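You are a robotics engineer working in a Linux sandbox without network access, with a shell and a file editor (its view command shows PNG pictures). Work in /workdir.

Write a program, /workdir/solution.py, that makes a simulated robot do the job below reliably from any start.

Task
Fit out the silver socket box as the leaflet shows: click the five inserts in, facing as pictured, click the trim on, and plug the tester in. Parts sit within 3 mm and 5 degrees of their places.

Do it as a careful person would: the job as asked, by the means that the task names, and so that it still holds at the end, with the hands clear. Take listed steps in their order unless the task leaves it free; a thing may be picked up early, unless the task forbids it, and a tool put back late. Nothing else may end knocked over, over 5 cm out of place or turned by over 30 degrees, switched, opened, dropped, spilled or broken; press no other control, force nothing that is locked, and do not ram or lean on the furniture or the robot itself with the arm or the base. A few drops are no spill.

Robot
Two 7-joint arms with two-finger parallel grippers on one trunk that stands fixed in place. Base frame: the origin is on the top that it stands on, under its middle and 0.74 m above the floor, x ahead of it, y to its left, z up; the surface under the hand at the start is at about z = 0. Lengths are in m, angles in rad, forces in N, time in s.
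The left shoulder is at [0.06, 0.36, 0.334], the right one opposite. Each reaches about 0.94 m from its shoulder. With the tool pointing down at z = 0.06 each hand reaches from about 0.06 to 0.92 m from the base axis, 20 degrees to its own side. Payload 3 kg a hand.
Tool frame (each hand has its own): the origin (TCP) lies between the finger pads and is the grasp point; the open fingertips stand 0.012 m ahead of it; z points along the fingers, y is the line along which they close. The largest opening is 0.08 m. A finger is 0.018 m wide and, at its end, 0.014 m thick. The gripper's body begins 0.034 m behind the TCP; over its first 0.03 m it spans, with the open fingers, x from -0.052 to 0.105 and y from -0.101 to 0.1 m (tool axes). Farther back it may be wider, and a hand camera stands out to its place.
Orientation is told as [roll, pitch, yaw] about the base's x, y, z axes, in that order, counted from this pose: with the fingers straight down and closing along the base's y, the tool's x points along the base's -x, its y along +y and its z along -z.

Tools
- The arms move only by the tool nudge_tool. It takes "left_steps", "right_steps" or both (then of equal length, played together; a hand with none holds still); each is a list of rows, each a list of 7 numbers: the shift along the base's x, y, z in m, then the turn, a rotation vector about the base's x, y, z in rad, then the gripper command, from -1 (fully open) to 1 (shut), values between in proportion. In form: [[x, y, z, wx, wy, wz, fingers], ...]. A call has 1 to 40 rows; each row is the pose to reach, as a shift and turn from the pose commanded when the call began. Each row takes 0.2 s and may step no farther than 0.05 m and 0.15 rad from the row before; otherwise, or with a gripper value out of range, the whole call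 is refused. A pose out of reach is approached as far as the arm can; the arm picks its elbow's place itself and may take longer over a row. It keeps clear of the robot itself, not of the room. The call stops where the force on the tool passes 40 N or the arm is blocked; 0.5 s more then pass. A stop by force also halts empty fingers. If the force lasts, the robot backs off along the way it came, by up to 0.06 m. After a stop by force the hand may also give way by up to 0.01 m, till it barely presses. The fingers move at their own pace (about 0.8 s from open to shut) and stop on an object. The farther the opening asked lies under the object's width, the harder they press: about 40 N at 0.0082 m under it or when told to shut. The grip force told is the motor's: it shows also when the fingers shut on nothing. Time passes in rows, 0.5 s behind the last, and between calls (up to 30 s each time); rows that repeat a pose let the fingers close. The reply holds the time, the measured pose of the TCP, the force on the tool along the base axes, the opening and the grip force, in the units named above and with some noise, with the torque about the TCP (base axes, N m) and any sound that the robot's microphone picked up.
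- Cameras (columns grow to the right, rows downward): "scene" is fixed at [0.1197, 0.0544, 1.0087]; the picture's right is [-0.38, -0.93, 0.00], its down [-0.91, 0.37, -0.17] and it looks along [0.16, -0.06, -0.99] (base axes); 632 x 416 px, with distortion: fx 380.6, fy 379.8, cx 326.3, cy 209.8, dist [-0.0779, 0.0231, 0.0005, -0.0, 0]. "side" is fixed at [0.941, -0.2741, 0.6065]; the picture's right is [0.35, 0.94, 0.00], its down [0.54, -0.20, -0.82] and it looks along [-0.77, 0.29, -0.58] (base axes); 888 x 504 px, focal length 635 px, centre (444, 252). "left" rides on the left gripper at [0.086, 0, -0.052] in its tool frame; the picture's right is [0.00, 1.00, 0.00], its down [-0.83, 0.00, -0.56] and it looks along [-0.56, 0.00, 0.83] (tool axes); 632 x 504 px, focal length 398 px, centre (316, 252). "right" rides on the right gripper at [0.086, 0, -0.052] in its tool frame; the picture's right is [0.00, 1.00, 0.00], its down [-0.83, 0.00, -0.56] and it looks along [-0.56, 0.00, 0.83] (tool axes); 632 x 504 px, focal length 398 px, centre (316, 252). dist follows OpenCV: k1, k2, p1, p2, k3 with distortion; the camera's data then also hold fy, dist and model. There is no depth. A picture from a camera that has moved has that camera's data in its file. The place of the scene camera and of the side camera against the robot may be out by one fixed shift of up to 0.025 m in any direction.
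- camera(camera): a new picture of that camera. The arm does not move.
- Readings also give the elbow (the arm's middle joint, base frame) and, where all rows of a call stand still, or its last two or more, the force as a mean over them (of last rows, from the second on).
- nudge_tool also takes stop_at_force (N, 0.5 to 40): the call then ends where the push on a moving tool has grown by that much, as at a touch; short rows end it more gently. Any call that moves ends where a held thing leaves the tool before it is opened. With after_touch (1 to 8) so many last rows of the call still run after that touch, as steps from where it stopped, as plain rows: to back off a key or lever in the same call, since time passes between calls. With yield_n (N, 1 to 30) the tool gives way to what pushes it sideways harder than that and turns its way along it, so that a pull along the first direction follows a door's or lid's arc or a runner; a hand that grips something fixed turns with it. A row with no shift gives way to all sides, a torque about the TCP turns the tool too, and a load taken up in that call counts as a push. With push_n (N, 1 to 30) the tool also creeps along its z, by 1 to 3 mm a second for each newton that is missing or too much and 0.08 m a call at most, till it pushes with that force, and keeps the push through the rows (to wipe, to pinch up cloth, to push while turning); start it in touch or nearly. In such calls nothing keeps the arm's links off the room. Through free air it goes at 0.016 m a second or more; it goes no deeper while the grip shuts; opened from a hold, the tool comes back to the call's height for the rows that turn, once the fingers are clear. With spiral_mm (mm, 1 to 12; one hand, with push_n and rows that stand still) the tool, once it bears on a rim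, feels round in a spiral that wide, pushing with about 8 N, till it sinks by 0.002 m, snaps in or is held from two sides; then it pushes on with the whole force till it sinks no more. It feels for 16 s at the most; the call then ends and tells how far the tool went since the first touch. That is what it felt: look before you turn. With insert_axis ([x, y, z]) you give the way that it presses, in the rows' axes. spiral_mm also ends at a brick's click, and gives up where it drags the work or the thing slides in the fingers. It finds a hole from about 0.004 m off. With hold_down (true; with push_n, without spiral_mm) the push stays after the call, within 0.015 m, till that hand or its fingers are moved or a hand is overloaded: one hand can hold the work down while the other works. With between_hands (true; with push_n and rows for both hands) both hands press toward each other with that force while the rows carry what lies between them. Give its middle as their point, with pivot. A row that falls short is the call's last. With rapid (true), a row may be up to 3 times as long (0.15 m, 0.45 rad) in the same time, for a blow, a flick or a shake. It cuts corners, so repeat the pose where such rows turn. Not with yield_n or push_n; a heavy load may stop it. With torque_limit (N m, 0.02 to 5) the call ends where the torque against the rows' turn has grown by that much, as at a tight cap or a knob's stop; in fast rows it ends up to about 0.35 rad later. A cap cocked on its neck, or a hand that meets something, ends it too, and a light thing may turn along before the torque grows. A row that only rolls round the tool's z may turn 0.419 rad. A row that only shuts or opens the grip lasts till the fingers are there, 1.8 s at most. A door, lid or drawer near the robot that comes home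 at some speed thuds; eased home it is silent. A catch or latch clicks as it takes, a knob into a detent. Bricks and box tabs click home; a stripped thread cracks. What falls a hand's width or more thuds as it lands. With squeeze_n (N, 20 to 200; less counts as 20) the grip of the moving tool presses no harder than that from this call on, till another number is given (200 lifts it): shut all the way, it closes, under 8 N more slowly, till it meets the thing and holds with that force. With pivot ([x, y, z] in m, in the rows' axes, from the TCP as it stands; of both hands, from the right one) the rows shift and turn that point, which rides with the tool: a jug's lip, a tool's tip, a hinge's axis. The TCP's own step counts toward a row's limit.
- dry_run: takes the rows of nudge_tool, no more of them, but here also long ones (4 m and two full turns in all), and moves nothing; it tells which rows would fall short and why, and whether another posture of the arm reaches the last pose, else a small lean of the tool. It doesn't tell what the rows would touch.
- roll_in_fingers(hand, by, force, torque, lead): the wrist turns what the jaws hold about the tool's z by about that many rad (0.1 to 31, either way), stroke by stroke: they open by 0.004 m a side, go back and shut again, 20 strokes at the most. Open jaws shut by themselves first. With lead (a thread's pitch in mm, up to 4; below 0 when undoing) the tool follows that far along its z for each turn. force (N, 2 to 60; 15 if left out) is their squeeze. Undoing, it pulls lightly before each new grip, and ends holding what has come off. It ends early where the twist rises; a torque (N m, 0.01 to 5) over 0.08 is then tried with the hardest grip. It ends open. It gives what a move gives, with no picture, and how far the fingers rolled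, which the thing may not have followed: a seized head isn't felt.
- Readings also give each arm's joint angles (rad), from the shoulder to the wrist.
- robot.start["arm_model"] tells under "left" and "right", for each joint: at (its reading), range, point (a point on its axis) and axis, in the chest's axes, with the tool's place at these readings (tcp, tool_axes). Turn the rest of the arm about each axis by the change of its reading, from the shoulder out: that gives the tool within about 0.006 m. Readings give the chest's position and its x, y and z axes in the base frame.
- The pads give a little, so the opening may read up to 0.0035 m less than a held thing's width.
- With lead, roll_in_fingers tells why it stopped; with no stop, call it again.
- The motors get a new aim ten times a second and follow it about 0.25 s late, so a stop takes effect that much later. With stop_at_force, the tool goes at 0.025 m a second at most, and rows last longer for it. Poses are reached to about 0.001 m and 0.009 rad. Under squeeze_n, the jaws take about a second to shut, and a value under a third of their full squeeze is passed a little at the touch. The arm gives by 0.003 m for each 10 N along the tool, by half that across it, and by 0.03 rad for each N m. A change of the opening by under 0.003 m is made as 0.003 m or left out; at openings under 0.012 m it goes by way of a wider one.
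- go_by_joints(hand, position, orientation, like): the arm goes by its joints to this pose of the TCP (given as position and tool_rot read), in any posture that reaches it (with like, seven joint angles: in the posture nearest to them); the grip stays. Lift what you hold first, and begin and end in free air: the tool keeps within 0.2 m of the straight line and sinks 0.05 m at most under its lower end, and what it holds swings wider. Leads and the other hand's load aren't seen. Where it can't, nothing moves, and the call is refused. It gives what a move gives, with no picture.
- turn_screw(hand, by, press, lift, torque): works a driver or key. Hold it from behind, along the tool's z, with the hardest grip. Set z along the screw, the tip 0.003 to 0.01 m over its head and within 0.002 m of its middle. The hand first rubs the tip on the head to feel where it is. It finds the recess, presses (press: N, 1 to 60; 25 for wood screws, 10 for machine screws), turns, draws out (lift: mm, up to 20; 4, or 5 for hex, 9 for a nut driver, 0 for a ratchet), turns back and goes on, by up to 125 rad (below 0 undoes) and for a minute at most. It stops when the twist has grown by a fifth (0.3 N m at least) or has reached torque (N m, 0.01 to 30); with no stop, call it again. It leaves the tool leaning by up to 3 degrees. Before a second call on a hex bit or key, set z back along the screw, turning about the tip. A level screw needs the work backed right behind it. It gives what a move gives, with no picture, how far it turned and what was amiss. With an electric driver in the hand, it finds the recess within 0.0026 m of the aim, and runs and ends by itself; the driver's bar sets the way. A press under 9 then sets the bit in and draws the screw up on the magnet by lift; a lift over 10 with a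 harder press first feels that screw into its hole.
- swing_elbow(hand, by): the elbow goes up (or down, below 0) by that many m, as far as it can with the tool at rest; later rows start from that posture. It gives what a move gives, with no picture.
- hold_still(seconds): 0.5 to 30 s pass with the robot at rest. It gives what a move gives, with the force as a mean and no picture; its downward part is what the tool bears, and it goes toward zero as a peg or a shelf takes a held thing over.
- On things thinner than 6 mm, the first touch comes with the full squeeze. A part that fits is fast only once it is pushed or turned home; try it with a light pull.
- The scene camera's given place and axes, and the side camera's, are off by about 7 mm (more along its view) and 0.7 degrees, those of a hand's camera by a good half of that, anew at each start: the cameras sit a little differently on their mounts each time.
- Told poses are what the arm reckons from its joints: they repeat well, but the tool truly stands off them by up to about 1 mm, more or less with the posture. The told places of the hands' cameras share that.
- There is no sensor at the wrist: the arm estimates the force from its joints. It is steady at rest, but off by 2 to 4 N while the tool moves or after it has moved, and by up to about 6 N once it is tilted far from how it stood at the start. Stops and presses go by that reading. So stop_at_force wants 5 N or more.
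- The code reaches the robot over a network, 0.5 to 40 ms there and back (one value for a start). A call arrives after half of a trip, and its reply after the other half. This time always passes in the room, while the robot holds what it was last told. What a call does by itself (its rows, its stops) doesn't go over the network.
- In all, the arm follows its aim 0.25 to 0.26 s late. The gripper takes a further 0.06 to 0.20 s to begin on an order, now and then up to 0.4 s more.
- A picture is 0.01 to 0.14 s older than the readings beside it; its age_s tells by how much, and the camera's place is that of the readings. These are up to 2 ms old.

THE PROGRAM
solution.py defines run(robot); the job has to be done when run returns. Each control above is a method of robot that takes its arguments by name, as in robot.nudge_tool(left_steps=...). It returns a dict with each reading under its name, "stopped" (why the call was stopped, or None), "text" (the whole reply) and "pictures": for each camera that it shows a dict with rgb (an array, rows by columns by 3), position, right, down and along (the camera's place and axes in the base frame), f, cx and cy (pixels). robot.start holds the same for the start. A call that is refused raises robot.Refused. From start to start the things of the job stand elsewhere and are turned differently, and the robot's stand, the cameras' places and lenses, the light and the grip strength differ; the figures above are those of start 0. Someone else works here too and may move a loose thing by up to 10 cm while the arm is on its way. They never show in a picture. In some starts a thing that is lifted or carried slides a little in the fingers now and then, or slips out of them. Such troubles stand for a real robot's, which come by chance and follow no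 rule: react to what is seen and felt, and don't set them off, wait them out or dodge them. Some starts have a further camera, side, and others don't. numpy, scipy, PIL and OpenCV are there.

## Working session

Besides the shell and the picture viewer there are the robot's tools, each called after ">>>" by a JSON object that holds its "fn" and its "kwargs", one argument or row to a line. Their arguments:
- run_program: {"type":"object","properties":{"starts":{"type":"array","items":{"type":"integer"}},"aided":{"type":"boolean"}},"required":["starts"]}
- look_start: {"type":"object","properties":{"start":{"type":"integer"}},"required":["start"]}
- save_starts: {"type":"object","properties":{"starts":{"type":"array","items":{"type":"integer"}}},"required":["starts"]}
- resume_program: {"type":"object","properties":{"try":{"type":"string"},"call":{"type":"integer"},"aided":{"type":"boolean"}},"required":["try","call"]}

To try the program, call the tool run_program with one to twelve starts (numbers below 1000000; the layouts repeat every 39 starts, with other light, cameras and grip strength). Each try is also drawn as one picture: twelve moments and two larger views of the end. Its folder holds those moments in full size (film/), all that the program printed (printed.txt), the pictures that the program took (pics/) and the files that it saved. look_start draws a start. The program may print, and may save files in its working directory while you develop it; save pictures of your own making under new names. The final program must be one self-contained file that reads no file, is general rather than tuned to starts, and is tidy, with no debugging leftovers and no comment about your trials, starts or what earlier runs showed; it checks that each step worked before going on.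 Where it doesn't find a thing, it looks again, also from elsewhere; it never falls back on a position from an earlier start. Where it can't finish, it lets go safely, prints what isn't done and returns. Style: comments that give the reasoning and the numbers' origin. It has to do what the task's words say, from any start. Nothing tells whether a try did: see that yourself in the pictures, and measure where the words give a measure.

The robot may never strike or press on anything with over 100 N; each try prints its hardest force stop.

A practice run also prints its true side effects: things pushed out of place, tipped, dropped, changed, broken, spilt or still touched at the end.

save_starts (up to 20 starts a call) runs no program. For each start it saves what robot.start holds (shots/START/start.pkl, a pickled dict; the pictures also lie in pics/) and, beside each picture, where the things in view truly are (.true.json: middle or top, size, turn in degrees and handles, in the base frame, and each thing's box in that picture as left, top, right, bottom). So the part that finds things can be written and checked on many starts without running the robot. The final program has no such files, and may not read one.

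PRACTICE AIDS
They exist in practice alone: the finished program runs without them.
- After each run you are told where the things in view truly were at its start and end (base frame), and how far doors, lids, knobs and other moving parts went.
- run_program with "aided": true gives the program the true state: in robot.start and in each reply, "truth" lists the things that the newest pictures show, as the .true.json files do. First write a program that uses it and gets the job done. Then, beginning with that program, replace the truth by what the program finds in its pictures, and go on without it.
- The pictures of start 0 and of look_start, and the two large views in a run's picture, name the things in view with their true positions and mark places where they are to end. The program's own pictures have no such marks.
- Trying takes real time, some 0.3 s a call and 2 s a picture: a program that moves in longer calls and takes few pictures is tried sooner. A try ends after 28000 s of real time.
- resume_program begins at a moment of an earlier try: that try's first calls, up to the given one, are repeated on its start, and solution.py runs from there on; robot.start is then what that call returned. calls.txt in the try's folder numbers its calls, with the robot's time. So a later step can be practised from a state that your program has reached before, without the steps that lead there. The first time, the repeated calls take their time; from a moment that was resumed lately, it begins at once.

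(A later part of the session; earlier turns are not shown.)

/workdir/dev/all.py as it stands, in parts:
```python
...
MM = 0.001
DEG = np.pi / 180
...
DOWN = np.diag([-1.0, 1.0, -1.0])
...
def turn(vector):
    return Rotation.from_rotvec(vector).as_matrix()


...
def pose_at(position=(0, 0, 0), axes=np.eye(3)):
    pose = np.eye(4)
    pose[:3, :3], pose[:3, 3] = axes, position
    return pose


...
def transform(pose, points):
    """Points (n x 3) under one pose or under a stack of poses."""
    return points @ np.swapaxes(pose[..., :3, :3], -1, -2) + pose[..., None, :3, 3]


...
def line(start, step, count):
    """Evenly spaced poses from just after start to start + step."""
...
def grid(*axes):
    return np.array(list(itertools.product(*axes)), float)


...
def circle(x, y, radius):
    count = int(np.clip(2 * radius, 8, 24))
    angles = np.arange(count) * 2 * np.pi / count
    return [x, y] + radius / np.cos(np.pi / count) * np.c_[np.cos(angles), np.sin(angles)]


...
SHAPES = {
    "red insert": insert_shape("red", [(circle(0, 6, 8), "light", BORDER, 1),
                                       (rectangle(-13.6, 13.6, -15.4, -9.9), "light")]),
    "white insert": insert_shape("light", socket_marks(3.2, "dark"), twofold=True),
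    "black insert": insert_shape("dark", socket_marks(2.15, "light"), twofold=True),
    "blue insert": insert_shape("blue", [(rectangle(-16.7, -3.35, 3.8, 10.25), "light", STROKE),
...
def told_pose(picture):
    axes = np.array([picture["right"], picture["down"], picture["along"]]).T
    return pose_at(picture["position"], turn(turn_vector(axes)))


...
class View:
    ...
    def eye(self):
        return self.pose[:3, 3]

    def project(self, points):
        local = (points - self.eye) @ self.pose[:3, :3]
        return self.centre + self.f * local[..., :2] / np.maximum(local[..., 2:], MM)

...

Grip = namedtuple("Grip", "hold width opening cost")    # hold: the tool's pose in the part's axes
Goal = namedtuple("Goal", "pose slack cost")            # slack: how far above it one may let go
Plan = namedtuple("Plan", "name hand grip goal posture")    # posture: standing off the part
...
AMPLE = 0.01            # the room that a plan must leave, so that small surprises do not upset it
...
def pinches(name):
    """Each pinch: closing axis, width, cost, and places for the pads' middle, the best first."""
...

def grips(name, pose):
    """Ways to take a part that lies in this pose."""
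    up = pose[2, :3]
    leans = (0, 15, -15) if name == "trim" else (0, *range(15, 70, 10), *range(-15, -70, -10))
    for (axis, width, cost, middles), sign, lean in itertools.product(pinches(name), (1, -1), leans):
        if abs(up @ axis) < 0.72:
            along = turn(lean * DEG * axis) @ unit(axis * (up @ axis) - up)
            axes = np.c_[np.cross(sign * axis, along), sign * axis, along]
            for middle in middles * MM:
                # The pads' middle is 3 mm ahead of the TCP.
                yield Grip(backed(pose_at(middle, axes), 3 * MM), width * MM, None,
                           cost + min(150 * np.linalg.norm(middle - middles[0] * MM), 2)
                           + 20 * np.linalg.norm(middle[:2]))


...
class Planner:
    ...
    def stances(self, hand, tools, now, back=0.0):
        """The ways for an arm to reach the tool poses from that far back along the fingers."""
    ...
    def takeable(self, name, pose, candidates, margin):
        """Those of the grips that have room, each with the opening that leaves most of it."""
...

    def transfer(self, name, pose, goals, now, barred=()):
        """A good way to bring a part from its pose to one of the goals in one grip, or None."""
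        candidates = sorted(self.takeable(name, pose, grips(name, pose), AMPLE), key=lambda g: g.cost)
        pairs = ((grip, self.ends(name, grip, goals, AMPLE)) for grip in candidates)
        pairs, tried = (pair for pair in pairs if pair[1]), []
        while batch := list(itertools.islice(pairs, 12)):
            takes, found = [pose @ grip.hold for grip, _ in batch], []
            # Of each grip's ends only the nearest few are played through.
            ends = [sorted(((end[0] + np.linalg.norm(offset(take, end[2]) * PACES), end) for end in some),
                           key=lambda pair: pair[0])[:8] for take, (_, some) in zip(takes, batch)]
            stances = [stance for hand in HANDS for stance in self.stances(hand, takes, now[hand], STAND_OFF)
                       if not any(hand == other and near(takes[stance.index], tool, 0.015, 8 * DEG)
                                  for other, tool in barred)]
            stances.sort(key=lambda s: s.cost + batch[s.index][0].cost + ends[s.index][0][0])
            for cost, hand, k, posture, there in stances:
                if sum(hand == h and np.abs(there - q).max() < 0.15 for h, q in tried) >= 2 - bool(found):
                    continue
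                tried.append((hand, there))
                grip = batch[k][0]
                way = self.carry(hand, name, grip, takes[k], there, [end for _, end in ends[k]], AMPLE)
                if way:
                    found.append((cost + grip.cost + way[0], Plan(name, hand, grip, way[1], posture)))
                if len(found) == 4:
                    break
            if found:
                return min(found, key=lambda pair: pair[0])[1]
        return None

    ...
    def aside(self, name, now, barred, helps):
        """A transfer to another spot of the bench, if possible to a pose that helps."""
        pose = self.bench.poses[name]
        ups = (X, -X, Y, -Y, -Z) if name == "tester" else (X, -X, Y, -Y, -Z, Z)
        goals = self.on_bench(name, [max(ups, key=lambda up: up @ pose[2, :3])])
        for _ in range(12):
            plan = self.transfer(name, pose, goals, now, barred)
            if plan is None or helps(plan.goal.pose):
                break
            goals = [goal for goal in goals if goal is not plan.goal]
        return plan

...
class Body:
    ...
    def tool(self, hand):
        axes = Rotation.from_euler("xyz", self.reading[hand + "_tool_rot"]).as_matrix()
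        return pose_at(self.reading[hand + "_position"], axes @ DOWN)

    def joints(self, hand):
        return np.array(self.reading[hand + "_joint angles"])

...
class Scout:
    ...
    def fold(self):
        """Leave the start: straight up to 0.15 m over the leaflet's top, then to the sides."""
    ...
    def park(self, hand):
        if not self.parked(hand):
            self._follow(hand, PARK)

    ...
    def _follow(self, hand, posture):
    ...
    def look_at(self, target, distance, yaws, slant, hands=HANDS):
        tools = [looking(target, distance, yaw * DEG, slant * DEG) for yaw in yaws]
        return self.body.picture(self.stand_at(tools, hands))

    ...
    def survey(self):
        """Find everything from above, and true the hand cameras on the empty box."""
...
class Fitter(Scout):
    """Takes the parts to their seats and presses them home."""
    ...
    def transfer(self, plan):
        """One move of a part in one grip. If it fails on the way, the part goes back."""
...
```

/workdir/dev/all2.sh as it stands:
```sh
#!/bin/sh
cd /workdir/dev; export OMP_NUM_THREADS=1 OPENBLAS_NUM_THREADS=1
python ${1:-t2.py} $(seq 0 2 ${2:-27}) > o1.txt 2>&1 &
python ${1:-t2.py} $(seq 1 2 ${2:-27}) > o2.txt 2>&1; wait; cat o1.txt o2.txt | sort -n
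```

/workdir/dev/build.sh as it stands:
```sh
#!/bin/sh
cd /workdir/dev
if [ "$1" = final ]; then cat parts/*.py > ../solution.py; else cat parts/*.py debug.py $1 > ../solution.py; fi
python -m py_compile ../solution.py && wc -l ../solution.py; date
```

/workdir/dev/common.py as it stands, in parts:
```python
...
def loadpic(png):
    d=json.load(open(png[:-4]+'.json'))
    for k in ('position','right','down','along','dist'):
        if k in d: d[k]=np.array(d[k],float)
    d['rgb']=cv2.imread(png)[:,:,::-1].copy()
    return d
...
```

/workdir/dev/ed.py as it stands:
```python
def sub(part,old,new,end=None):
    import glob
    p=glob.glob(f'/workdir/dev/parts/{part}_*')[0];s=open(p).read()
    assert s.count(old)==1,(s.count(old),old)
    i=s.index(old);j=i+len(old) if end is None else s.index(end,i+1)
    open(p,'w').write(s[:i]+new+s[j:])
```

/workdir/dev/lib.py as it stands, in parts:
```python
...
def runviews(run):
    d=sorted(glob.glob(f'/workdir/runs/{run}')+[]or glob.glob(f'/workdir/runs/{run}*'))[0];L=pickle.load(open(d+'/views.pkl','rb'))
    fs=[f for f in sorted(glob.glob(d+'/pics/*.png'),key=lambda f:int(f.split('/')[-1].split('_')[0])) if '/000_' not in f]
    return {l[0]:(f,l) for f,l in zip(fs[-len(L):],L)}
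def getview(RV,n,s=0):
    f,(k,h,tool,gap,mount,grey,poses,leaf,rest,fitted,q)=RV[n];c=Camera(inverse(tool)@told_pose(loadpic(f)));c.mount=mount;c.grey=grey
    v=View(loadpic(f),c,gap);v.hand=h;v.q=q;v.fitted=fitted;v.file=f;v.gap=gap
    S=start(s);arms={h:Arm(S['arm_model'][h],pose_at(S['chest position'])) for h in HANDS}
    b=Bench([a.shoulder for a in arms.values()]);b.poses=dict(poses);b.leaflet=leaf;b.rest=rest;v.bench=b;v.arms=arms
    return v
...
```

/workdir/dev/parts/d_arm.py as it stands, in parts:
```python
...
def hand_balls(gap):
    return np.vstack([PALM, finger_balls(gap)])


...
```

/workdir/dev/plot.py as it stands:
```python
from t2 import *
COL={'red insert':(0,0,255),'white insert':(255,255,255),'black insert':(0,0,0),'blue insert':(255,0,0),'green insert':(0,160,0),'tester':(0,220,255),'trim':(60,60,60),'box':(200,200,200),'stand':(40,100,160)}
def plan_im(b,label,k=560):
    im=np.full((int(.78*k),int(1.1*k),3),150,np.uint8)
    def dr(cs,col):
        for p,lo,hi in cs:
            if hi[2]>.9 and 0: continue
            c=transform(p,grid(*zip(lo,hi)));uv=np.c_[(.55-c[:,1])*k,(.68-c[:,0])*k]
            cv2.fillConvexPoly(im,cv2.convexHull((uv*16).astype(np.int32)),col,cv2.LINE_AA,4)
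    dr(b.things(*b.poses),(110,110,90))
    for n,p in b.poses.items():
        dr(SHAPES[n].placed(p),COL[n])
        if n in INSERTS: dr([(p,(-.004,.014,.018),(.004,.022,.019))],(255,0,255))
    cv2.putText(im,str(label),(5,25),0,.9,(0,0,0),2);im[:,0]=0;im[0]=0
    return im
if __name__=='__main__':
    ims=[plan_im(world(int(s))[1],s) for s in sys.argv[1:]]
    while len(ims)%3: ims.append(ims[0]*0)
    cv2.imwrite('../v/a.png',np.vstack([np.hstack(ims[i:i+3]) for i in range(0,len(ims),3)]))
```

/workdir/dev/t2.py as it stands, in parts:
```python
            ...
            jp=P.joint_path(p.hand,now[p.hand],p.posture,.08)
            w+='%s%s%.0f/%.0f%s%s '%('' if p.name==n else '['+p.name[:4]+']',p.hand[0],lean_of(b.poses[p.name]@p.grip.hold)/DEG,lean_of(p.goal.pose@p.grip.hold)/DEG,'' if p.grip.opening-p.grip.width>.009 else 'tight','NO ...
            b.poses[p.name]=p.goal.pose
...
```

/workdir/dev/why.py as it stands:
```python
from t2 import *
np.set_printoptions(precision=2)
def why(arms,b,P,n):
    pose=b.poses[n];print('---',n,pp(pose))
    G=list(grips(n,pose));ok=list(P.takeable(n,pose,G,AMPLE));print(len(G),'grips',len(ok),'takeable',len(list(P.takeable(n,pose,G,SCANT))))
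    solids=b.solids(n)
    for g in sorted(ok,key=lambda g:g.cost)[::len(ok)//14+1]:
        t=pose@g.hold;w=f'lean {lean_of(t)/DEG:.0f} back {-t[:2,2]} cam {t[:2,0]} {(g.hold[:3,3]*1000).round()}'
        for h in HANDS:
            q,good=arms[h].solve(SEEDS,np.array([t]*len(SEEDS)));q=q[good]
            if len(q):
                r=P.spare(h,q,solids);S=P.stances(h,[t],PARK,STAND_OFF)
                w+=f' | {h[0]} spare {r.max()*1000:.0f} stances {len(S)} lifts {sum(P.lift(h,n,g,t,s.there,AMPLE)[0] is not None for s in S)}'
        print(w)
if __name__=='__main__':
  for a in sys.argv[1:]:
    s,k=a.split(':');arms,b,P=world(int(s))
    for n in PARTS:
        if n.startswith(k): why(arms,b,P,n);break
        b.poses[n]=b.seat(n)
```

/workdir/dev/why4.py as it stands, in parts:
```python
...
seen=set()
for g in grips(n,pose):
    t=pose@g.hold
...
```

```bash
cd /workdir/dev; sed -e "s/arms,b,P=world(5);.*/import sys;s,k=sys.argv[1].split(':');arms,b,P=world(int(s));n=[m for m in PARTS if m.startswith(k)][0];b.poses.update({m:b.seat(m) for m in PARTS[:PARTS.index(n)]});pose=b.poses[n]/" -e 's/^for g in grips(n,pose):/for g in sorted(grips(n,pose),key=lambda g:-clearance(around,np.array([backed(pose@g.hold,d) for d in (0,.02,.05,.075)]),PALM).min()):/' why4.py > why5.py; python why5.py 5:test; MODE=pole ./all2.sh t10.py 40 | cut -c1-130
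```

```text
lean 55 back [ 0.57 -0.59] cam [-0.4   0.41] palm -0 | l sol 37 self 229 twin 68(15, 2) stop 0.85 | r sol 37 self 109 twin 229(43, 0) stop 0.34
lean 65 back [ 0.63 -0.65] cam [-0.29  0.3 ] palm -2 | l sol 17 self 238 twin 73(15, 2) stop 0.91 | r sol 17 self 79 twin 229(43, 0) stop 0.20
lean 55 back [0.59 0.57] cam [-0.41 -0.4 ] palm -3 | l sol 20 self 110 twin 238(42, 2) stop 0.35 | r sol 20 self 210 twin 110(15, 0) stop 0.82
lean 35 back [0.41 0.4 ] cam [0.59 0.57] palm -3 | l sol 38 self 143 twin 169(15, 2) stop 0.33 | r sol 38 self 170 twin 112(19, 0) stop 0.61
lean 65 back [0.65 0.63] cam [-0.3  -0.29] palm -4 | l sol 4 self 115 twin 245(42, 2) stop 0.36 | r sol 4 self 223 twin 110(15, 0) stop 0.73
lean 25 back [0.3  0.29] cam [0.65 0.63] palm -4 | l sol 20 self 57 twin 241(25, 7) stop 0.18 | r sol 20 self 122 twin 116(19, 0) stop 0.55
lean 25 back [ 0.29 -0.3 ] cam [ 0.63 -0.65] palm -7 | l sol 24 self 115 twin 112(19, 2) stop 0.52 | r sol 24 self 133 twin 129(15, 0) stop 0.40
lean 15 back [ 0.18 -0.19] cam [ 0.67 -0.69] palm -11 | l sol 2 self 117 twin 130(19, 2) stop 0.42 | r sol 2 self 81 twin 222(19, 0) stop 0.21
lean 15 back [0.19 0.18] cam [0.69 0.67] palm -12 | l sol 3 self 75 twin 225(19, 2) stop 0.19 | r sol 3 self 119 twin 125(19, 0) stop 0.43
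lean 45 back [ 0.49 -0.51] cam [-0.49  0.51] palm -11 | l sol 51 self 184 twin 119(19, 2) stop 0.72 | r sol 51 self 112 twin 210(15, 0) stop 0.35
lean 45 back [0.51 0.49] cam [-0.51 -0.49] palm -13 | l sol 41 self 114 twin 219(15, 2) stop 0.38 | r sol 41 self 187 twin 123(15, 0) stop 0.74
lean 35 back [ 0.4  -0.41] cam [-0.57  0.59] palm -20 | l sol 30 self 148 twin 111(19, 2) stop 0.58 | r sol 30 self 138 twin 157(15, 0) stop 0.36
0 L23 green insert [  15.5 -127.9   19.     0.     0.     6.1] r0.236 NONE 1s
1 L13 blue insert [ 22.   96.2  19.    0.    0.  169.8] r0.266 NONE 2s
2 L23 white insert [  39.4 -109.1   19.     0.     0.   -67.8] r0.252 NONE 2s
3 L22 red insert [ 66.2  56.2  19.    0.    0.  156.9] r0.304 NONE 3s
4 L20 tester [  35.9 -110.8   17.8   90.     0.   151. ] r0.250 l35/35 r45/45  3s
5 L18 tester [ 66.6 -49.9  17.8  90.    0.  153.8] r0.310 NONE 1s
6 L12 blue insert [ 129.5  -51.2   19.     0.     0.  -106.2] r0.317 l0/0+  1s
7 L26 green insert [ 66.6 -72.   19.    0.    0.   -9.6] r0.288 l35/35  1s
8 L20 black insert [ 85.7 100.7  19.    0.    0.  156.9] r0.261 r0/0+  0s
9 L11 tester [82.7 91.  17.8 90.   0.   7.1] r0.270 r15/15+ l45/45  3s
10 L21 tester [ 54.9 -96.2  17.8  90.    0.   54.5] r0.264 l25/65+  1s
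11 L3 red insert [ 13.9 -87.8  19.    0.    0.   12.3] r0.276 NONE 2s
12 L17 white insert [ 57.7 -82.9  19.    0.    0.   92.5] r0.277 l45/45  2s
13 L25 tester [ 63.9 -55.5  17.8  90.   -0.   19.6] r0.304 NONE 1s
14 L4 tester [  55.8  104.5   17.8   90.     0.  -140.1] r0.256 r35/35 r45/45  6s
15 L26 green insert [  23.3 -111.9   19.     0.     0.    58.7] r0.251 l35/35  1s
16 L15 blue insert [  25.9 -125.5   19.     0.     0.    74.1] r0.237 l35/35  1s
17 L20 tester [ 85.7 -35.8  17.8  90.    0.  154.7] r0.325 r55/55 r45/45  4s
18 L25 black insert [  43.3 -131.2   19.     0.     0.  -133.8] r0.229 NONE 3s
19 L16 black insert [ 24.5 -95.5  19.    0.    0.  -72. ] r0.267 NONE 1s
20 L24 white insert [104.3   7.1  19.    0.    0.   28.7] r0.356 r25/25  1s
21 L8 tester [  39.1 -111.2   17.8   90.     0.    33.4] r0.250 NONE 2s
22 L21 black insert [96.4 47.7 19.   0.   0.  36.1] r0.314 r45/45  1s
23 L1 green insert [  47.7 -109.2   19.     0.     0.   -17.7] r0.251 l35/35  1s
24 L10 black insert [ 113.8    2.2   19.     0.     0.  -131.5] r0.362 r25/25  1s
25 L14 white insert [ 73.9 -30.9  19.    0.    0.   77.4] r0.329 test:r0/0 r65/65+ l0/0++  11s
26 L24 blue insert [ 103.4   76.8   19.     0.     0.  -140.1] r0.287 r15/15  1s
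27 L0 green insert [117.3 -68.6  19.    0.    0.  -43.3] r0.297 l15/15  1s
28 L18 tester [ 13.8 -81.9  17.8  90.    0.  132.1] r0.282 NONE 1s
29 L26 red insert [ 66.9 -56.8  19.    0.    0.    8.3] r0.303 r65/65 r15/15  3s
30 L2 white insert [ 18.4 104.4  19.    0.    0.   48.7] r0.259 NONE 14s
31 L15 tester [120.2  -9.9  17.8  90.    0.   15.9] r0.355 l45/45  0s
32 L24 white insert [104.5 -61.4  19.    0.    0.   29.9] r0.302 l25/25  1s
33 L24 blue insert [ 85.4 -77.5  19.    0.    0.  144. ] r0.284 l15/15+  1s
34 L1 red insert [ 98.   47.7  19.    0.    0.  -43.7] r0.315 r35/35  0s
35 L2 black insert [19.6 83.5 19.   0.   0.   0.4] r0.279 NONE 2s
36 L10 white insert [ 115.9  -34.6   19.     0.     0.  -155. ] r0.330 l15/15  1s
37 L4 green insert [  81.3   56.7   19.     0.     0.  -179.5] r0.304 r25/25+  1s
38 L6 blue insert [125.   53.4  19.    0.    0.   15.9] r0.313 r15/15  1s
39 L27 blue insert [ 95.9 -63.   19.    0.    0.  -42.6] r0.299 l25/25  1s
40 L15 tester [  30.  -117.7   17.8   90.     0.     9.9] r0.244 NONE 1s
```

```bash
cd /workdir/dev; python - <<'E'
from ed import sub
sub('e','''Grip = namedtuple("Grip", "hold width opening cost")    # hold: the tool's pose in the part's axes
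''','''# A grip's hold is the tool's pose in the part's axes.
Grip = namedtuple("Grip", "hold width opening cost crooked", defaults=[False])
''')
sub('e','''def grips(name, pose):''','''def crooked_pinches(name, up):
    """Pinches across a block's upright edges. The block may twist in them, but it stays level."""
    upright = np.eye(3)[np.abs(up).argmax()] * np.sign(up)
    corners = grid(*zip(*SHAPES[name].cuboids[0])) / MM
    corners = np.vstack([corners, -corners])
    top = (corners @ upright).max()
    for angle in (22.5, 45, 67.5, 112.5, 135, 157.5) if name != "trim" else ():
        axis = turn(angle * DEG * upright) @ np.roll(upright, 1)
        middles = grid((0, 6, -6), (top - 4, top - 12)) @ np.array([np.cross(axis, upright), upright])
        yield axis, np.ptp(corners @ axis), 0, middles


def grips(name, pose, crooked):''')
sub('e','''    for (axis, width, cost, middles), sign, lean in itertools.product(pinches(name), (1, -1), leans):''',
'''    kinds = crooked_pinches(name, up) if crooked else pinches(name)
    for (axis, width, cost, middles), sign, lean in itertools.product(kinds, (1, -1), leans):''')
sub('e','''+ 20 * np.linalg.norm(middle[:2]))''','''+ 20 * np.linalg.norm(middle[:2]), crooked)''')
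sub('e','''goals, now, barred=()):''','''goals, now, barred, crooked=False):''')
sub('e','''        candidates = sorted(self.takeable(name, pose, grips(name, pose), AMPLE), key=lambda g: g.cost)
''','''        candidates = sorted(self.takeable(name, pose, grips(name, pose, crooked), AMPLE),
                            key=lambda grip: grip.cost)
''')
sub('e','''            plan = self.transfer(name, pose, goals, now, barred)
            if plan is None or helps''','''            plan = (self.transfer(name, pose, goals, now, barred)
                    or self.transfer(name, pose, goals, now, barred, crooked=True))
            if plan is None or helps''')
for f in ('t2.py','t10.py'):
    s=open(f).read();s=s.replace("p.hand[0],","p.hand[0]+'X'*p.grip.crooked,");open(f,'w').write(s)
for f in ('why.py','why5.py'):
    s=open(f).read();s=s.replace("grips(n,pose)","grips(n,pose,'CR' in __import__('os').environ)");open(f,'w').write(s)
E
python t2.py 5 12; CR=1 python why5.py 5:test; MODE=pole ./all2.sh t10.py 40 | cut -c1-130 | grep 'NONE\|X'; MODE=base ./all2.sh t10.py 40 | cut -c1-130 | grep 'NONE\|X'
```

```text
5 red :r15/15  whit:[gree]l15/15 r25/25+  blac:r0/0  blue:r0/0+  gree:l15/15  trim:r0/0  test:NONE 9s
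12 red :l15/15  whit:r0/0  blac:l0/0  blue:rX15/15 r0/0+  gree:r0/0+  trim:r0/0+  test:r15/15 l45/45+  13s
lean 55 back [0.76 0.3 ] cam [-0.53 -0.21] palm 3 | l sol 13 self 133 twin 174(10, 2) stop 0.43 | r sol 13 self 177 twin 162(15, 0) stop 0.68
lean 55 back [ 0.82 -0.01] cam [-0.57  0.01] palm -2 | l sol 23 self 179 twin 147(15, 2) stop 0.58 | r sol 23 self 184 twin 151(15, 0) stop 0.56
lean 65 back [0.36 0.83] cam [-0.17 -0.39] palm -1 | l sol 35 self 64 twin 253(42, 2) stop 0.26 | r sol 35 self 239 twin 52(15, 0) stop 0.71
lean 65 back [ 0.33 -0.84] cam [-0.15  0.39] palm -2 | l sol 31 self 249 twin 39(15, 2) stop 0.97 | r sol 31 self 63 twin 246(43, 0) stop 0.27
lean 35 back [0.23 0.53] cam [0.33 0.75] palm -2 | l sol 27 self 95 twin 199(15, 2) stop 0.32 | r sol 27 self 160 twin 60(19, 0) stop 0.71
lean 65 back [ 0.91 -0.02] cam [-0.42  0.01] palm -3 | l sol 6 self 188 twin 148(10, 2) stop 0.65 | r sol 6 self 129 twin 188(25, 7) stop 0.13
lean 55 back [ 0.75 -0.33] cam [-0.53  0.23] palm -5 | l sol 35 self 207 twin 98(15, 2) stop 0.72 | r sol 35 self 99 twin 221(25, 7) stop 0.30
lean 25 back [ 0.42 -0.01] cam [ 0.91 -0.02] palm -5 | l sol 38 self 75 twin 186(25, 7) stop 0.32 | r sol 38 self 98 twin 179(20, 7) stop 0.31
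lean 35 back [ 0.21 -0.53] cam [ 0.3  -0.76] palm -6 | l sol 18 self 141 twin 66(19, 2) stop 0.46 | r sol 18 self 100 twin 199(15, 0) stop 0.33
lean 55 back [0.33 0.75] cam [-0.23 -0.53] palm -8 | l sol 52 self 74 twin 237(42, 2) stop 0.27 | r sol 52 self 224 twin 64(15, 0) stop 0.82
lean 45 back [ 0.71 -0.01] cam [-0.71  0.01] palm -8 | l sol 40 self 168 twin 131(15, 2) stop 0.51 | r sol 41 self 170 twin 135(15, 0) stop 0.50
lean 55 back [ 0.3  -0.76] cam [-0.21  0.53] palm -8 | l sol 46 self 237 twin 49(15, 2) stop 0.92 | r sol 46 self 74 twin 231(43, 0) stop 0.28
lean 25 back [0.39 0.15] cam [0.84 0.33] palm -8 | l sol 34 self 49 twin 207(25, 7) stop 0.23 | r sol 34 self 101 twin 152(19, 0) stop 0.44
lean 25 back [0.17 0.39] cam [0.36 0.83] palm -8 | l sol 14 self 41 twin 260(48, 2) stop 0.24 | r sol 14 self 126 twin 73(19, 0) stop 0.59
lean 25 back [ 0.39 -0.17] cam [ 0.83 -0.36] palm -9 | l sol 34 self 97 twin 155(19, 2) stop 0.42 | r sol 34 self 54 twin 202(20, 7) stop 0.24
lean 65 back [0.84 0.33] cam [-0.39 -0.15] palm -9 | l sol -5 self 145 twin 174(10, 2) stop 0.48 | r sol -5 self 191 twin 163(37, 7) stop 0.75
lean 35 back [0.53 0.21] cam [0.76 0.3 ] palm -12 | l sol 38 self 44 twin 205(25, 7) stop 0.34 | r sol 38 self 169 twin 112(15, 0) stop 0.50
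lean 65 back [ 0.83 -0.36] cam [-0.39  0.17] palm -11 | l sol 15 self 220 twin 99(11, 2) stop 0.82 | r sol 15 self 82 twin 220(25, 7) stop 0.24
lean 45 back [0.66 0.26] cam [-0.66 -0.26] palm -11 | l sol 35 self 147 twin 170(15, 2) stop 0.38 | r sol 35 self 157 twin 163(37, 7) stop 0.59
lean 45 back [ 0.65 -0.28] cam [-0.65  0.28] palm -12 | l sol 53 self 190 twin 108(15, 2) stop 0.60 | r sol 53 self 112 twin 173(15, 0) stop 0.36
lean 65 back [0.02 0.91] cam [-0.01 -0.42] palm -12 | l sol -18 self 1 twin 255(43, 2) stop 0.17 | r sol -18 self 239 twin 1(19, 6) stop 0.30
lean 55 back [0.01 0.82] cam [-0.01 -0.57] palm -12 | r sol 5 self 228 twin 22(19, 5) stop 0.30
lean 15 back [ 0.26 -0.  ] cam [ 0.97 -0.02] palm -13 | l sol 18 self 71 twin 180(19, 2) stop 0.29 | r sol 19 self 76 twin 175(19, 0) stop 0.31
lean 35 back [ 0.57 -0.01] cam [ 0.82 -0.01] palm -14 | l sol 43 self 68 twin 185(25, 7) stop 0.42 | r sol 43 self 161 twin 120(15, 0) stop 0.43
lean 45 back [ 0.26 -0.66] cam [-0.26  0.66] palm -14 | l sol 34 self 194 twin 61(19, 2) stop 0.81 | r sol 34 self 81 twin 218(43, 0) stop 0.27
lean 45 back [0.28 0.65] cam [-0.28 -0.65] palm -14 | l sol 41 self 79 twin 224(42, 2) stop 0.29 | r sol 41 self 215 twin 61(19, 0) stop 0.81
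lean 65 back [-0.02 -0.91] cam [0.01 0.42] palm -15 | l sol -13 self 237 twin 7(19, 6) stop 0.30 | r sol -13 self 7 twin 248(42, 0) stop 0.18
lean 15 back [0.24 0.09] cam [0.9  0.35] palm -16 | l sol 20 self 49 twin 202(25, 7) stop 0.24 | r sol 20 self 78 twin 146(19, 0) stop 0.38
lean 15 back [ 0.24 -0.1 ] cam [ 0.89 -0.39] palm -16 | l sol 20 self 73 twin 151(19, 2) stop 0.36 | r sol 20 self 67 twin 196(20, 7) stop 0.23
lean 45 back [0.01 0.71] cam [-0.01 -0.71] palm -16 | r sol 30 self 210 twin 24(19, 0) stop 0.31
lean 45 back [ 0.71 -0.01] cam [ 0.71 -0.01] palm -16 | l sol 43 self 173 twin 134(15, 2) stop 0.48 | r sol 42 self 89 twin 182(20, 7) stop 0.39
lean 45 back [0.28 0.65] cam [0.28 0.65] palm -16 | l sol 35 self 82 twin 239(15, 2) stop 0.27 | r sol 35 self 202 twin 63(19, 0) stop 0.80
lean 45 back [0.01 0.71] cam [0.01 0.71] palm -16 | r sol 28 self 192 twin 24(19, 0) stop 0.82
lean 45 back [ 0.26 -0.66] cam [ 0.26 -0.66] palm -16 | l sol 28 self 168 twin 63(19, 2) stop 0.37 | r sol 28 self 84 twin 235(15, 0) stop 0.28
lean 25 back [ 0.15 -0.39] cam [ 0.33 -0.84] palm -16 | l sol 9 self 120 twin 77(19, 2) stop 0.56 | r sol 9 self 127 twin 145(15, 0) stop 0.42
lean 25 back [ 0.15 -0.39] cam [-0.33  0.84] palm -17 | l sol 9 self 125 twin 77(19, 2) stop 0.55 | r sol 9 self 127 twin 149(15, 0) stop 0.39
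lean 25 back [0.17 0.39] cam [-0.36 -0.83] palm -20 | l sol 10 self 44 twin 204(42, 2) stop 0.24 | r sol 10 self 127 twin 77(19, 0) stop 0.56
0 L23 green insert [  15.5 -127.9   19.     0.     0.     6.1] r0.236 lX35/35 l0/0++  7s
1 L13 blue insert [ 22.   96.2  19.    0.    0.  169.8] r0.266 rX35/35 r15/15  4s
2 L23 white insert [  39.4 -109.1   19.     0.     0.   -67.8] r0.252 lX35/35 r15/15  3s
3 L22 red insert [ 66.2  56.2  19.    0.    0.  156.9] r0.304 blue:r15/15 whit:r0/0+ rX55/55 r15/15  16s
5 L18 tester [ 66.6 -49.9  17.8  90.    0.  153.8] r0.310 NONE 1s
11 L3 red insert [ 13.9 -87.8  19.    0.    0.   12.3] r0.276 blac:l35/35 lX55/55 l0/0+  12s
13 L25 tester [ 63.9 -55.5  17.8  90.   -0.   19.6] r0.304 NONE 3s
18 L25 black insert [  43.3 -131.2   19.     0.     0.  -133.8] r0.229 lX15/15 r15/15  5s
19 L16 black insert [ 24.5 -95.5  19.    0.    0.  -72. ] r0.267 lX55/55 l0/0+++  5s
21 L8 tester [  39.1 -111.2   17.8   90.     0.    33.4] r0.250 rX15/15 r25/65  4s
28 L18 tester [ 13.8 -81.9  17.8  90.    0.  132.1] r0.282 NONE 2s
30 L2 white insert [ 18.4 104.4  19.    0.    0.   48.7] r0.259 rX55/55 r0/0+  8s
35 L2 black insert [19.6 83.5 19.   0.   0.   0.4] r0.279 NONE 5s
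40 L15 tester [  30.  -117.7   17.8   90.     0.     9.9] r0.244 NONE 4s
0 L23 green insert [  1.3 211.4  19.    0.    0.    6.1] r0.160 rX35/35++ l15/15  5s
1 L13 blue insert [127.4 473.7  19.    0.    0.  169.8] r0.132 lX55/55 l15/15  4s
4 L20 tester [ 34.8 213.7  17.8  90.    0.  151. ] r0.148 rX25/25 l45/45  13s
5 L18 tester [115.  255.7  17.8  90.    0.  153.8] r0.118 NONE 1s
11 L3 red insert [136.2 488.3  19.    0.    0.  148. ] r0.149 lX45/45 l15/15  2s
15 L26 green insert [ 18.7 219.5  19.    0.    0.   58.7] r0.146 rX25/25 r0/0+  8s
35 L2 black insert [122.  463.1  19.    0.    0.    0.4] r0.120 NONE 1s
```

```bash
cd /workdir/dev; cat > probe.py <<'E'
def _run(robot):
    f=Fitter(robot);f.fold()
    b=f.body
    # right hand hangs in the middle, left camera looks at it from the side
    def go(h,t):
        S=f.planner.stances(h,[t],b.joints(h));s=min(S,key=lambda s:s.cost);f._follow(h,s.posture)
    for yaw,sl,d in ((90,62,.2),(140,62,.2),(180,62,.17)):
        try: f.look_at(np.array([0.02,0,.1]),d,[yaw],sl);
        except Trouble: pass
    f.look_at(np.array([0.06,0,.1]),.2,[0],5)
    f.park('left');f.park('right')
    for yaw in (70,160,115):
        t=pose_at([.5,-.1,.4],turn(yaw*DEG*Z)@DOWN)
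        go('right',t);robot.camera(camera='side');print(b.tool('right').tolist())
E
./build.sh probe.py
```

```text
2108 ../solution.py
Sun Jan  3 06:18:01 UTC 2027
```

>>> {"fn": "run_program", "kwargs": {
  "starts": [0],
  "aided": true
}}

```text
start 0: the program crashed; ended at 13 s after 10 calls; force stops 0; side effects: none; picture: runs/033_start0/film.png
truly, at the start (base frame, m): red breaker insert middle [0.469, -0.241, 0.019], turned 168.0 degrees; white socket insert middle [0.182, -0.081, 0.019], turned -116.0 degrees; black socket insert middle [0.294, -0.332, 0.019], turned 103.0 degrees; blue charger insert middle [0.397, 0.262, 0.019], turned -123.0 degrees; green network insert middle [0.236, 0.214, 0.019], turned -163.0 degrees; black trim frame middle [0.399, -0.055, 0.016], turned -93.0 degrees; yellow socket tester middle [0.187, 0.076, 0.018], turned 76.0 degrees; socket box leaflet middle [0.631, 0.033, 0.133], turned -104.0 degrees; tester stand middle [0.245, -0.245, 0.013], turned -90.0 degrees; trim rest middle [0.399, -0.055, 0.006], turned -93.0 degrees
truly, at the end (base frame, m): red breaker insert middle [0.469, -0.241, 0.019], turned 168.0 degrees; white socket insert middle [0.182, -0.081, 0.019], turned -116.0 degrees; black socket insert middle [0.294, -0.332, 0.019], turned 103.0 degrees; blue charger insert middle [0.397, 0.262, 0.019], turned -123.0 degrees; green network insert middle [0.236, 0.214, 0.019], turned -163.0 degrees; black trim frame middle [0.399, -0.055, 0.016], turned -93.0 degrees; yellow socket tester middle [0.187, 0.076, 0.018], turned 76.0 degrees; tester stand middle [0.245, -0.245, 0.013], turned -90.0 degrees; trim rest middle [0.399, -0.055, 0.006], turned -93.0 degrees
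Traceback (most recent call last):
  File "solution.py", line 2092, in run
    try: _run(_Spy(robot))
         ~~~~^^^^^^^^^^^^^
  File "solution.py", line 2104, in _run
    f.look_at(np.array([0.06,0,.1]),.2,[0],5)
    ~~~~~~~~~^^^^^^^^^^^^^^^^^^^^^^^^^^^^^^^^
  File "solution.py", line 1635, in look_at
    return self.body.picture(self.stand_at(tools, hands))
                             ~~~~~~~~~~~~~^^^^^^^^^^^^^^
  File "solution.py", line 1627, in stand_at
    raise Trouble("no arm can stand there")
<run_path>.Trouble: no arm can stand there
```

```bash
cd /workdir/dev; cat > probe.py <<'E'
def _run(robot):
    f=Fitter(robot);f.fold();f.survey()
    b=f.body
    def go(h,t):
        S=f.planner.stances(h,[t],b.joints(h));s=min(S,key=lambda s:s.cost);f._follow(h,s.posture)
    for yaw,sl,d in ((90,80,.17),(100,70,.17),(-90,80,.17),(-100,70,.17),(140,62,.2),(180,75,.17),(180,30,.2),(120,30,.2)):
        try: f.look_at(np.array([0.03,0,.1]),d,[yaw],sl);print(yaw,sl)
        except Trouble: pass
    f.park('left');f.park('right')
    for yaw in (70,160,115):
        t=pose_at([.42,-.15,.3],turn(yaw*DEG*Z)@DOWN)
        go('right',t);robot.camera(camera='side');print(b.tool('right').tolist())
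E
./build.sh probe.py
```

```text
2106 ../solution.py
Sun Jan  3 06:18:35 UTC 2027
```

>>> {"fn": "run_program", "kwargs": {
  "starts": [0],
  "aided": true
}}

```text
start 0: the program ran to its end; ended at 104 s after 62 calls; force stops 0; side effects: none; picture: runs/034_start0/film.png
truly, at the start (base frame, m): red breaker insert middle [0.469, -0.241, 0.019], turned 168.0 degrees; white socket insert middle [0.182, -0.081, 0.019], turned -116.0 degrees; black socket insert middle [0.294, -0.332, 0.019], turned 103.0 degrees; blue charger insert middle [0.397, 0.262, 0.019], turned -123.0 degrees; green network insert middle [0.236, 0.214, 0.019], turned -163.0 degrees; black trim frame middle [0.399, -0.055, 0.016], turned -93.0 degrees; yellow socket tester middle [0.187, 0.076, 0.018], turned 76.0 degrees; socket box leaflet middle [0.631, 0.033, 0.133], turned -104.0 degrees; tester stand middle [0.245, -0.245, 0.013], turned -90.0 degrees; trim rest middle [0.399, -0.055, 0.006], turned -93.0 degrees
truly, at the end (base frame, m): red breaker insert middle [0.469, -0.241, 0.019], turned 168.0 degrees; white socket insert middle [0.182, -0.081, 0.019], turned -116.0 degrees; black socket insert middle [0.294, -0.332, 0.019], turned 103.0 degrees; blue charger insert middle [0.397, 0.262, 0.019], turned -123.0 degrees; green network insert middle [0.236, 0.214, 0.019], turned -163.0 degrees; black trim frame middle [0.399, -0.055, 0.016], turned -93.0 degrees; yellow socket tester middle [0.187, 0.076, 0.018], turned 76.0 degrees; trim rest middle [0.399, -0.055, 0.006], turned -93.0 degrees; tester stand middle [0.245, -0.245, 0.013], turned -90.0 degrees; socket box leaflet middle [0.631, 0.033, 0.133], turned -104.0 degrees
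100 70
-100 70
140 62
180 75
[[-0.3389417367202747, -0.9407915338640458, -0.005457922569991822, 0.4201], [-0.9407940791253826, 0.3389620779601513, -0.003348191685021978, -0.1497], [0.004999979166692708, 0.003999939333579366, -0.999979500136708, 0.3001], [0.0, 0.0, 0.0, 1.0]]
[[0.9398524787065006, -0.34157954752642117, -0.0008549742055993358, 0.42], [-0.3415747623501775, -0.9398480796249173, 0.0035027062072942533, -0.1501], [-0.0019999986666669333, -0.0029999895000130247, -0.9999935000130415, 0.3003], [0.0, 0.0, 0.0, 1.0]]
[[0.4197798478239319, -0.907625955296602, 6.806502299554326e-05, 0.4197], [-0.9076237542981398, -0.41977866224507415, 0.002235029638726857, -0.15], [-0.0019999986666669333, -0.0009999978333343415, -0.9999975000017083, 0.3001], [0.0, 0.0, 0.0, 1.0]]
```

```bash
cd /workdir/dev; cat > blk2.py <<'E'
from lib import *
d='/workdir/runs/034_start0'
Ts=[np.array(eval(l)) for l in open(d+'/printed.txt') if l.startswith('[[')]
ims=[]
for f,t in zip(sorted(glob.glob(d+'/pics/*side.png'))[1:],Ts):
    p=loadpic(f);C=told_pose(p)
    def pr(P): l=(P-C[:3,3])@C[:3,:3];return np.array([p['cx'],p['cy']])+p['f']*l[...,:2]/l[...,2:]+[-9,-10],p['f']/l[...,2]
    k=3;im=cv2.resize(p['rgb'][:,:,::-1],None,fx=k,fy=k,interpolation=cv2.INTER_CUBIC);im=np.clip(im*1.5,0,255).astype(np.uint8)
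    H=hand_balls(.08);uv,sc=pr(transform(t,H[:,:3]));m=np.zeros(im.shape[:2],np.uint8)
    for u,r in zip(uv,sc*H[:,3]): cv2.circle(m,tuple((u*k).astype(int).tolist()),int(r*k),255,-1)
    cv2.drawContours(im,cv2.findContours(m,cv2.RETR_LIST,cv2.CHAIN_APPROX_NONE)[0],-1,(0,255,0),1)
    ims.append(cv2.getRectSubPix(im,(700,560),tuple((pr(transform(t,np.array([[0.02,0,-.06]])))[0][0]*k).tolist())))
ims.append(ims[0]*0);cv2.imwrite('../v/blk.png',np.vstack([np.hstack(ims[i:i+2]) for i in range(0,len(ims),2)]))
RV=runviews('034');ims=[]
for n in sorted(RV)[-4:]:
    l=list(RV[n]);
fs=[f for f in sorted(glob.glob(d+'/pics/*.png')) if 'side' not in f][-4:]
for f,n in zip(fs,sorted(RV)[-4:]):
    RV[n]=(f,RV[n][1]);v=getview(RV,n);k=1.3
    im=cv2.resize(np.clip(v.rgb[:,:,::-1]**.6*170,0,255).astype(np.uint8),None,fx=k,fy=k,interpolation=cv2.INTER_CUBIC)
    for P,lo,hi in v.bench.trunk[:1]+v.bench.trunk[4:6]:
        uv=v.project(transform(P,np.minimum(grid(*zip(lo,hi)),.2)))*k
        for i,j in itertools.combinations(range(8),2):
            if bin(i^j).count('1')==1: cv2.line(im,tuple(uv[i].astype(int).tolist()),tuple(uv[j].astype(int).tolist()),(0,255,0),1)
    ims.append(im[::-1,::-1])
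cv2.imwrite('../v/pole.png',np.vstack([np.hstack(ims[i:i+2]) for i in range(0,len(ims),2)]))
E
python blk2.py
```

```text
(no output)
```

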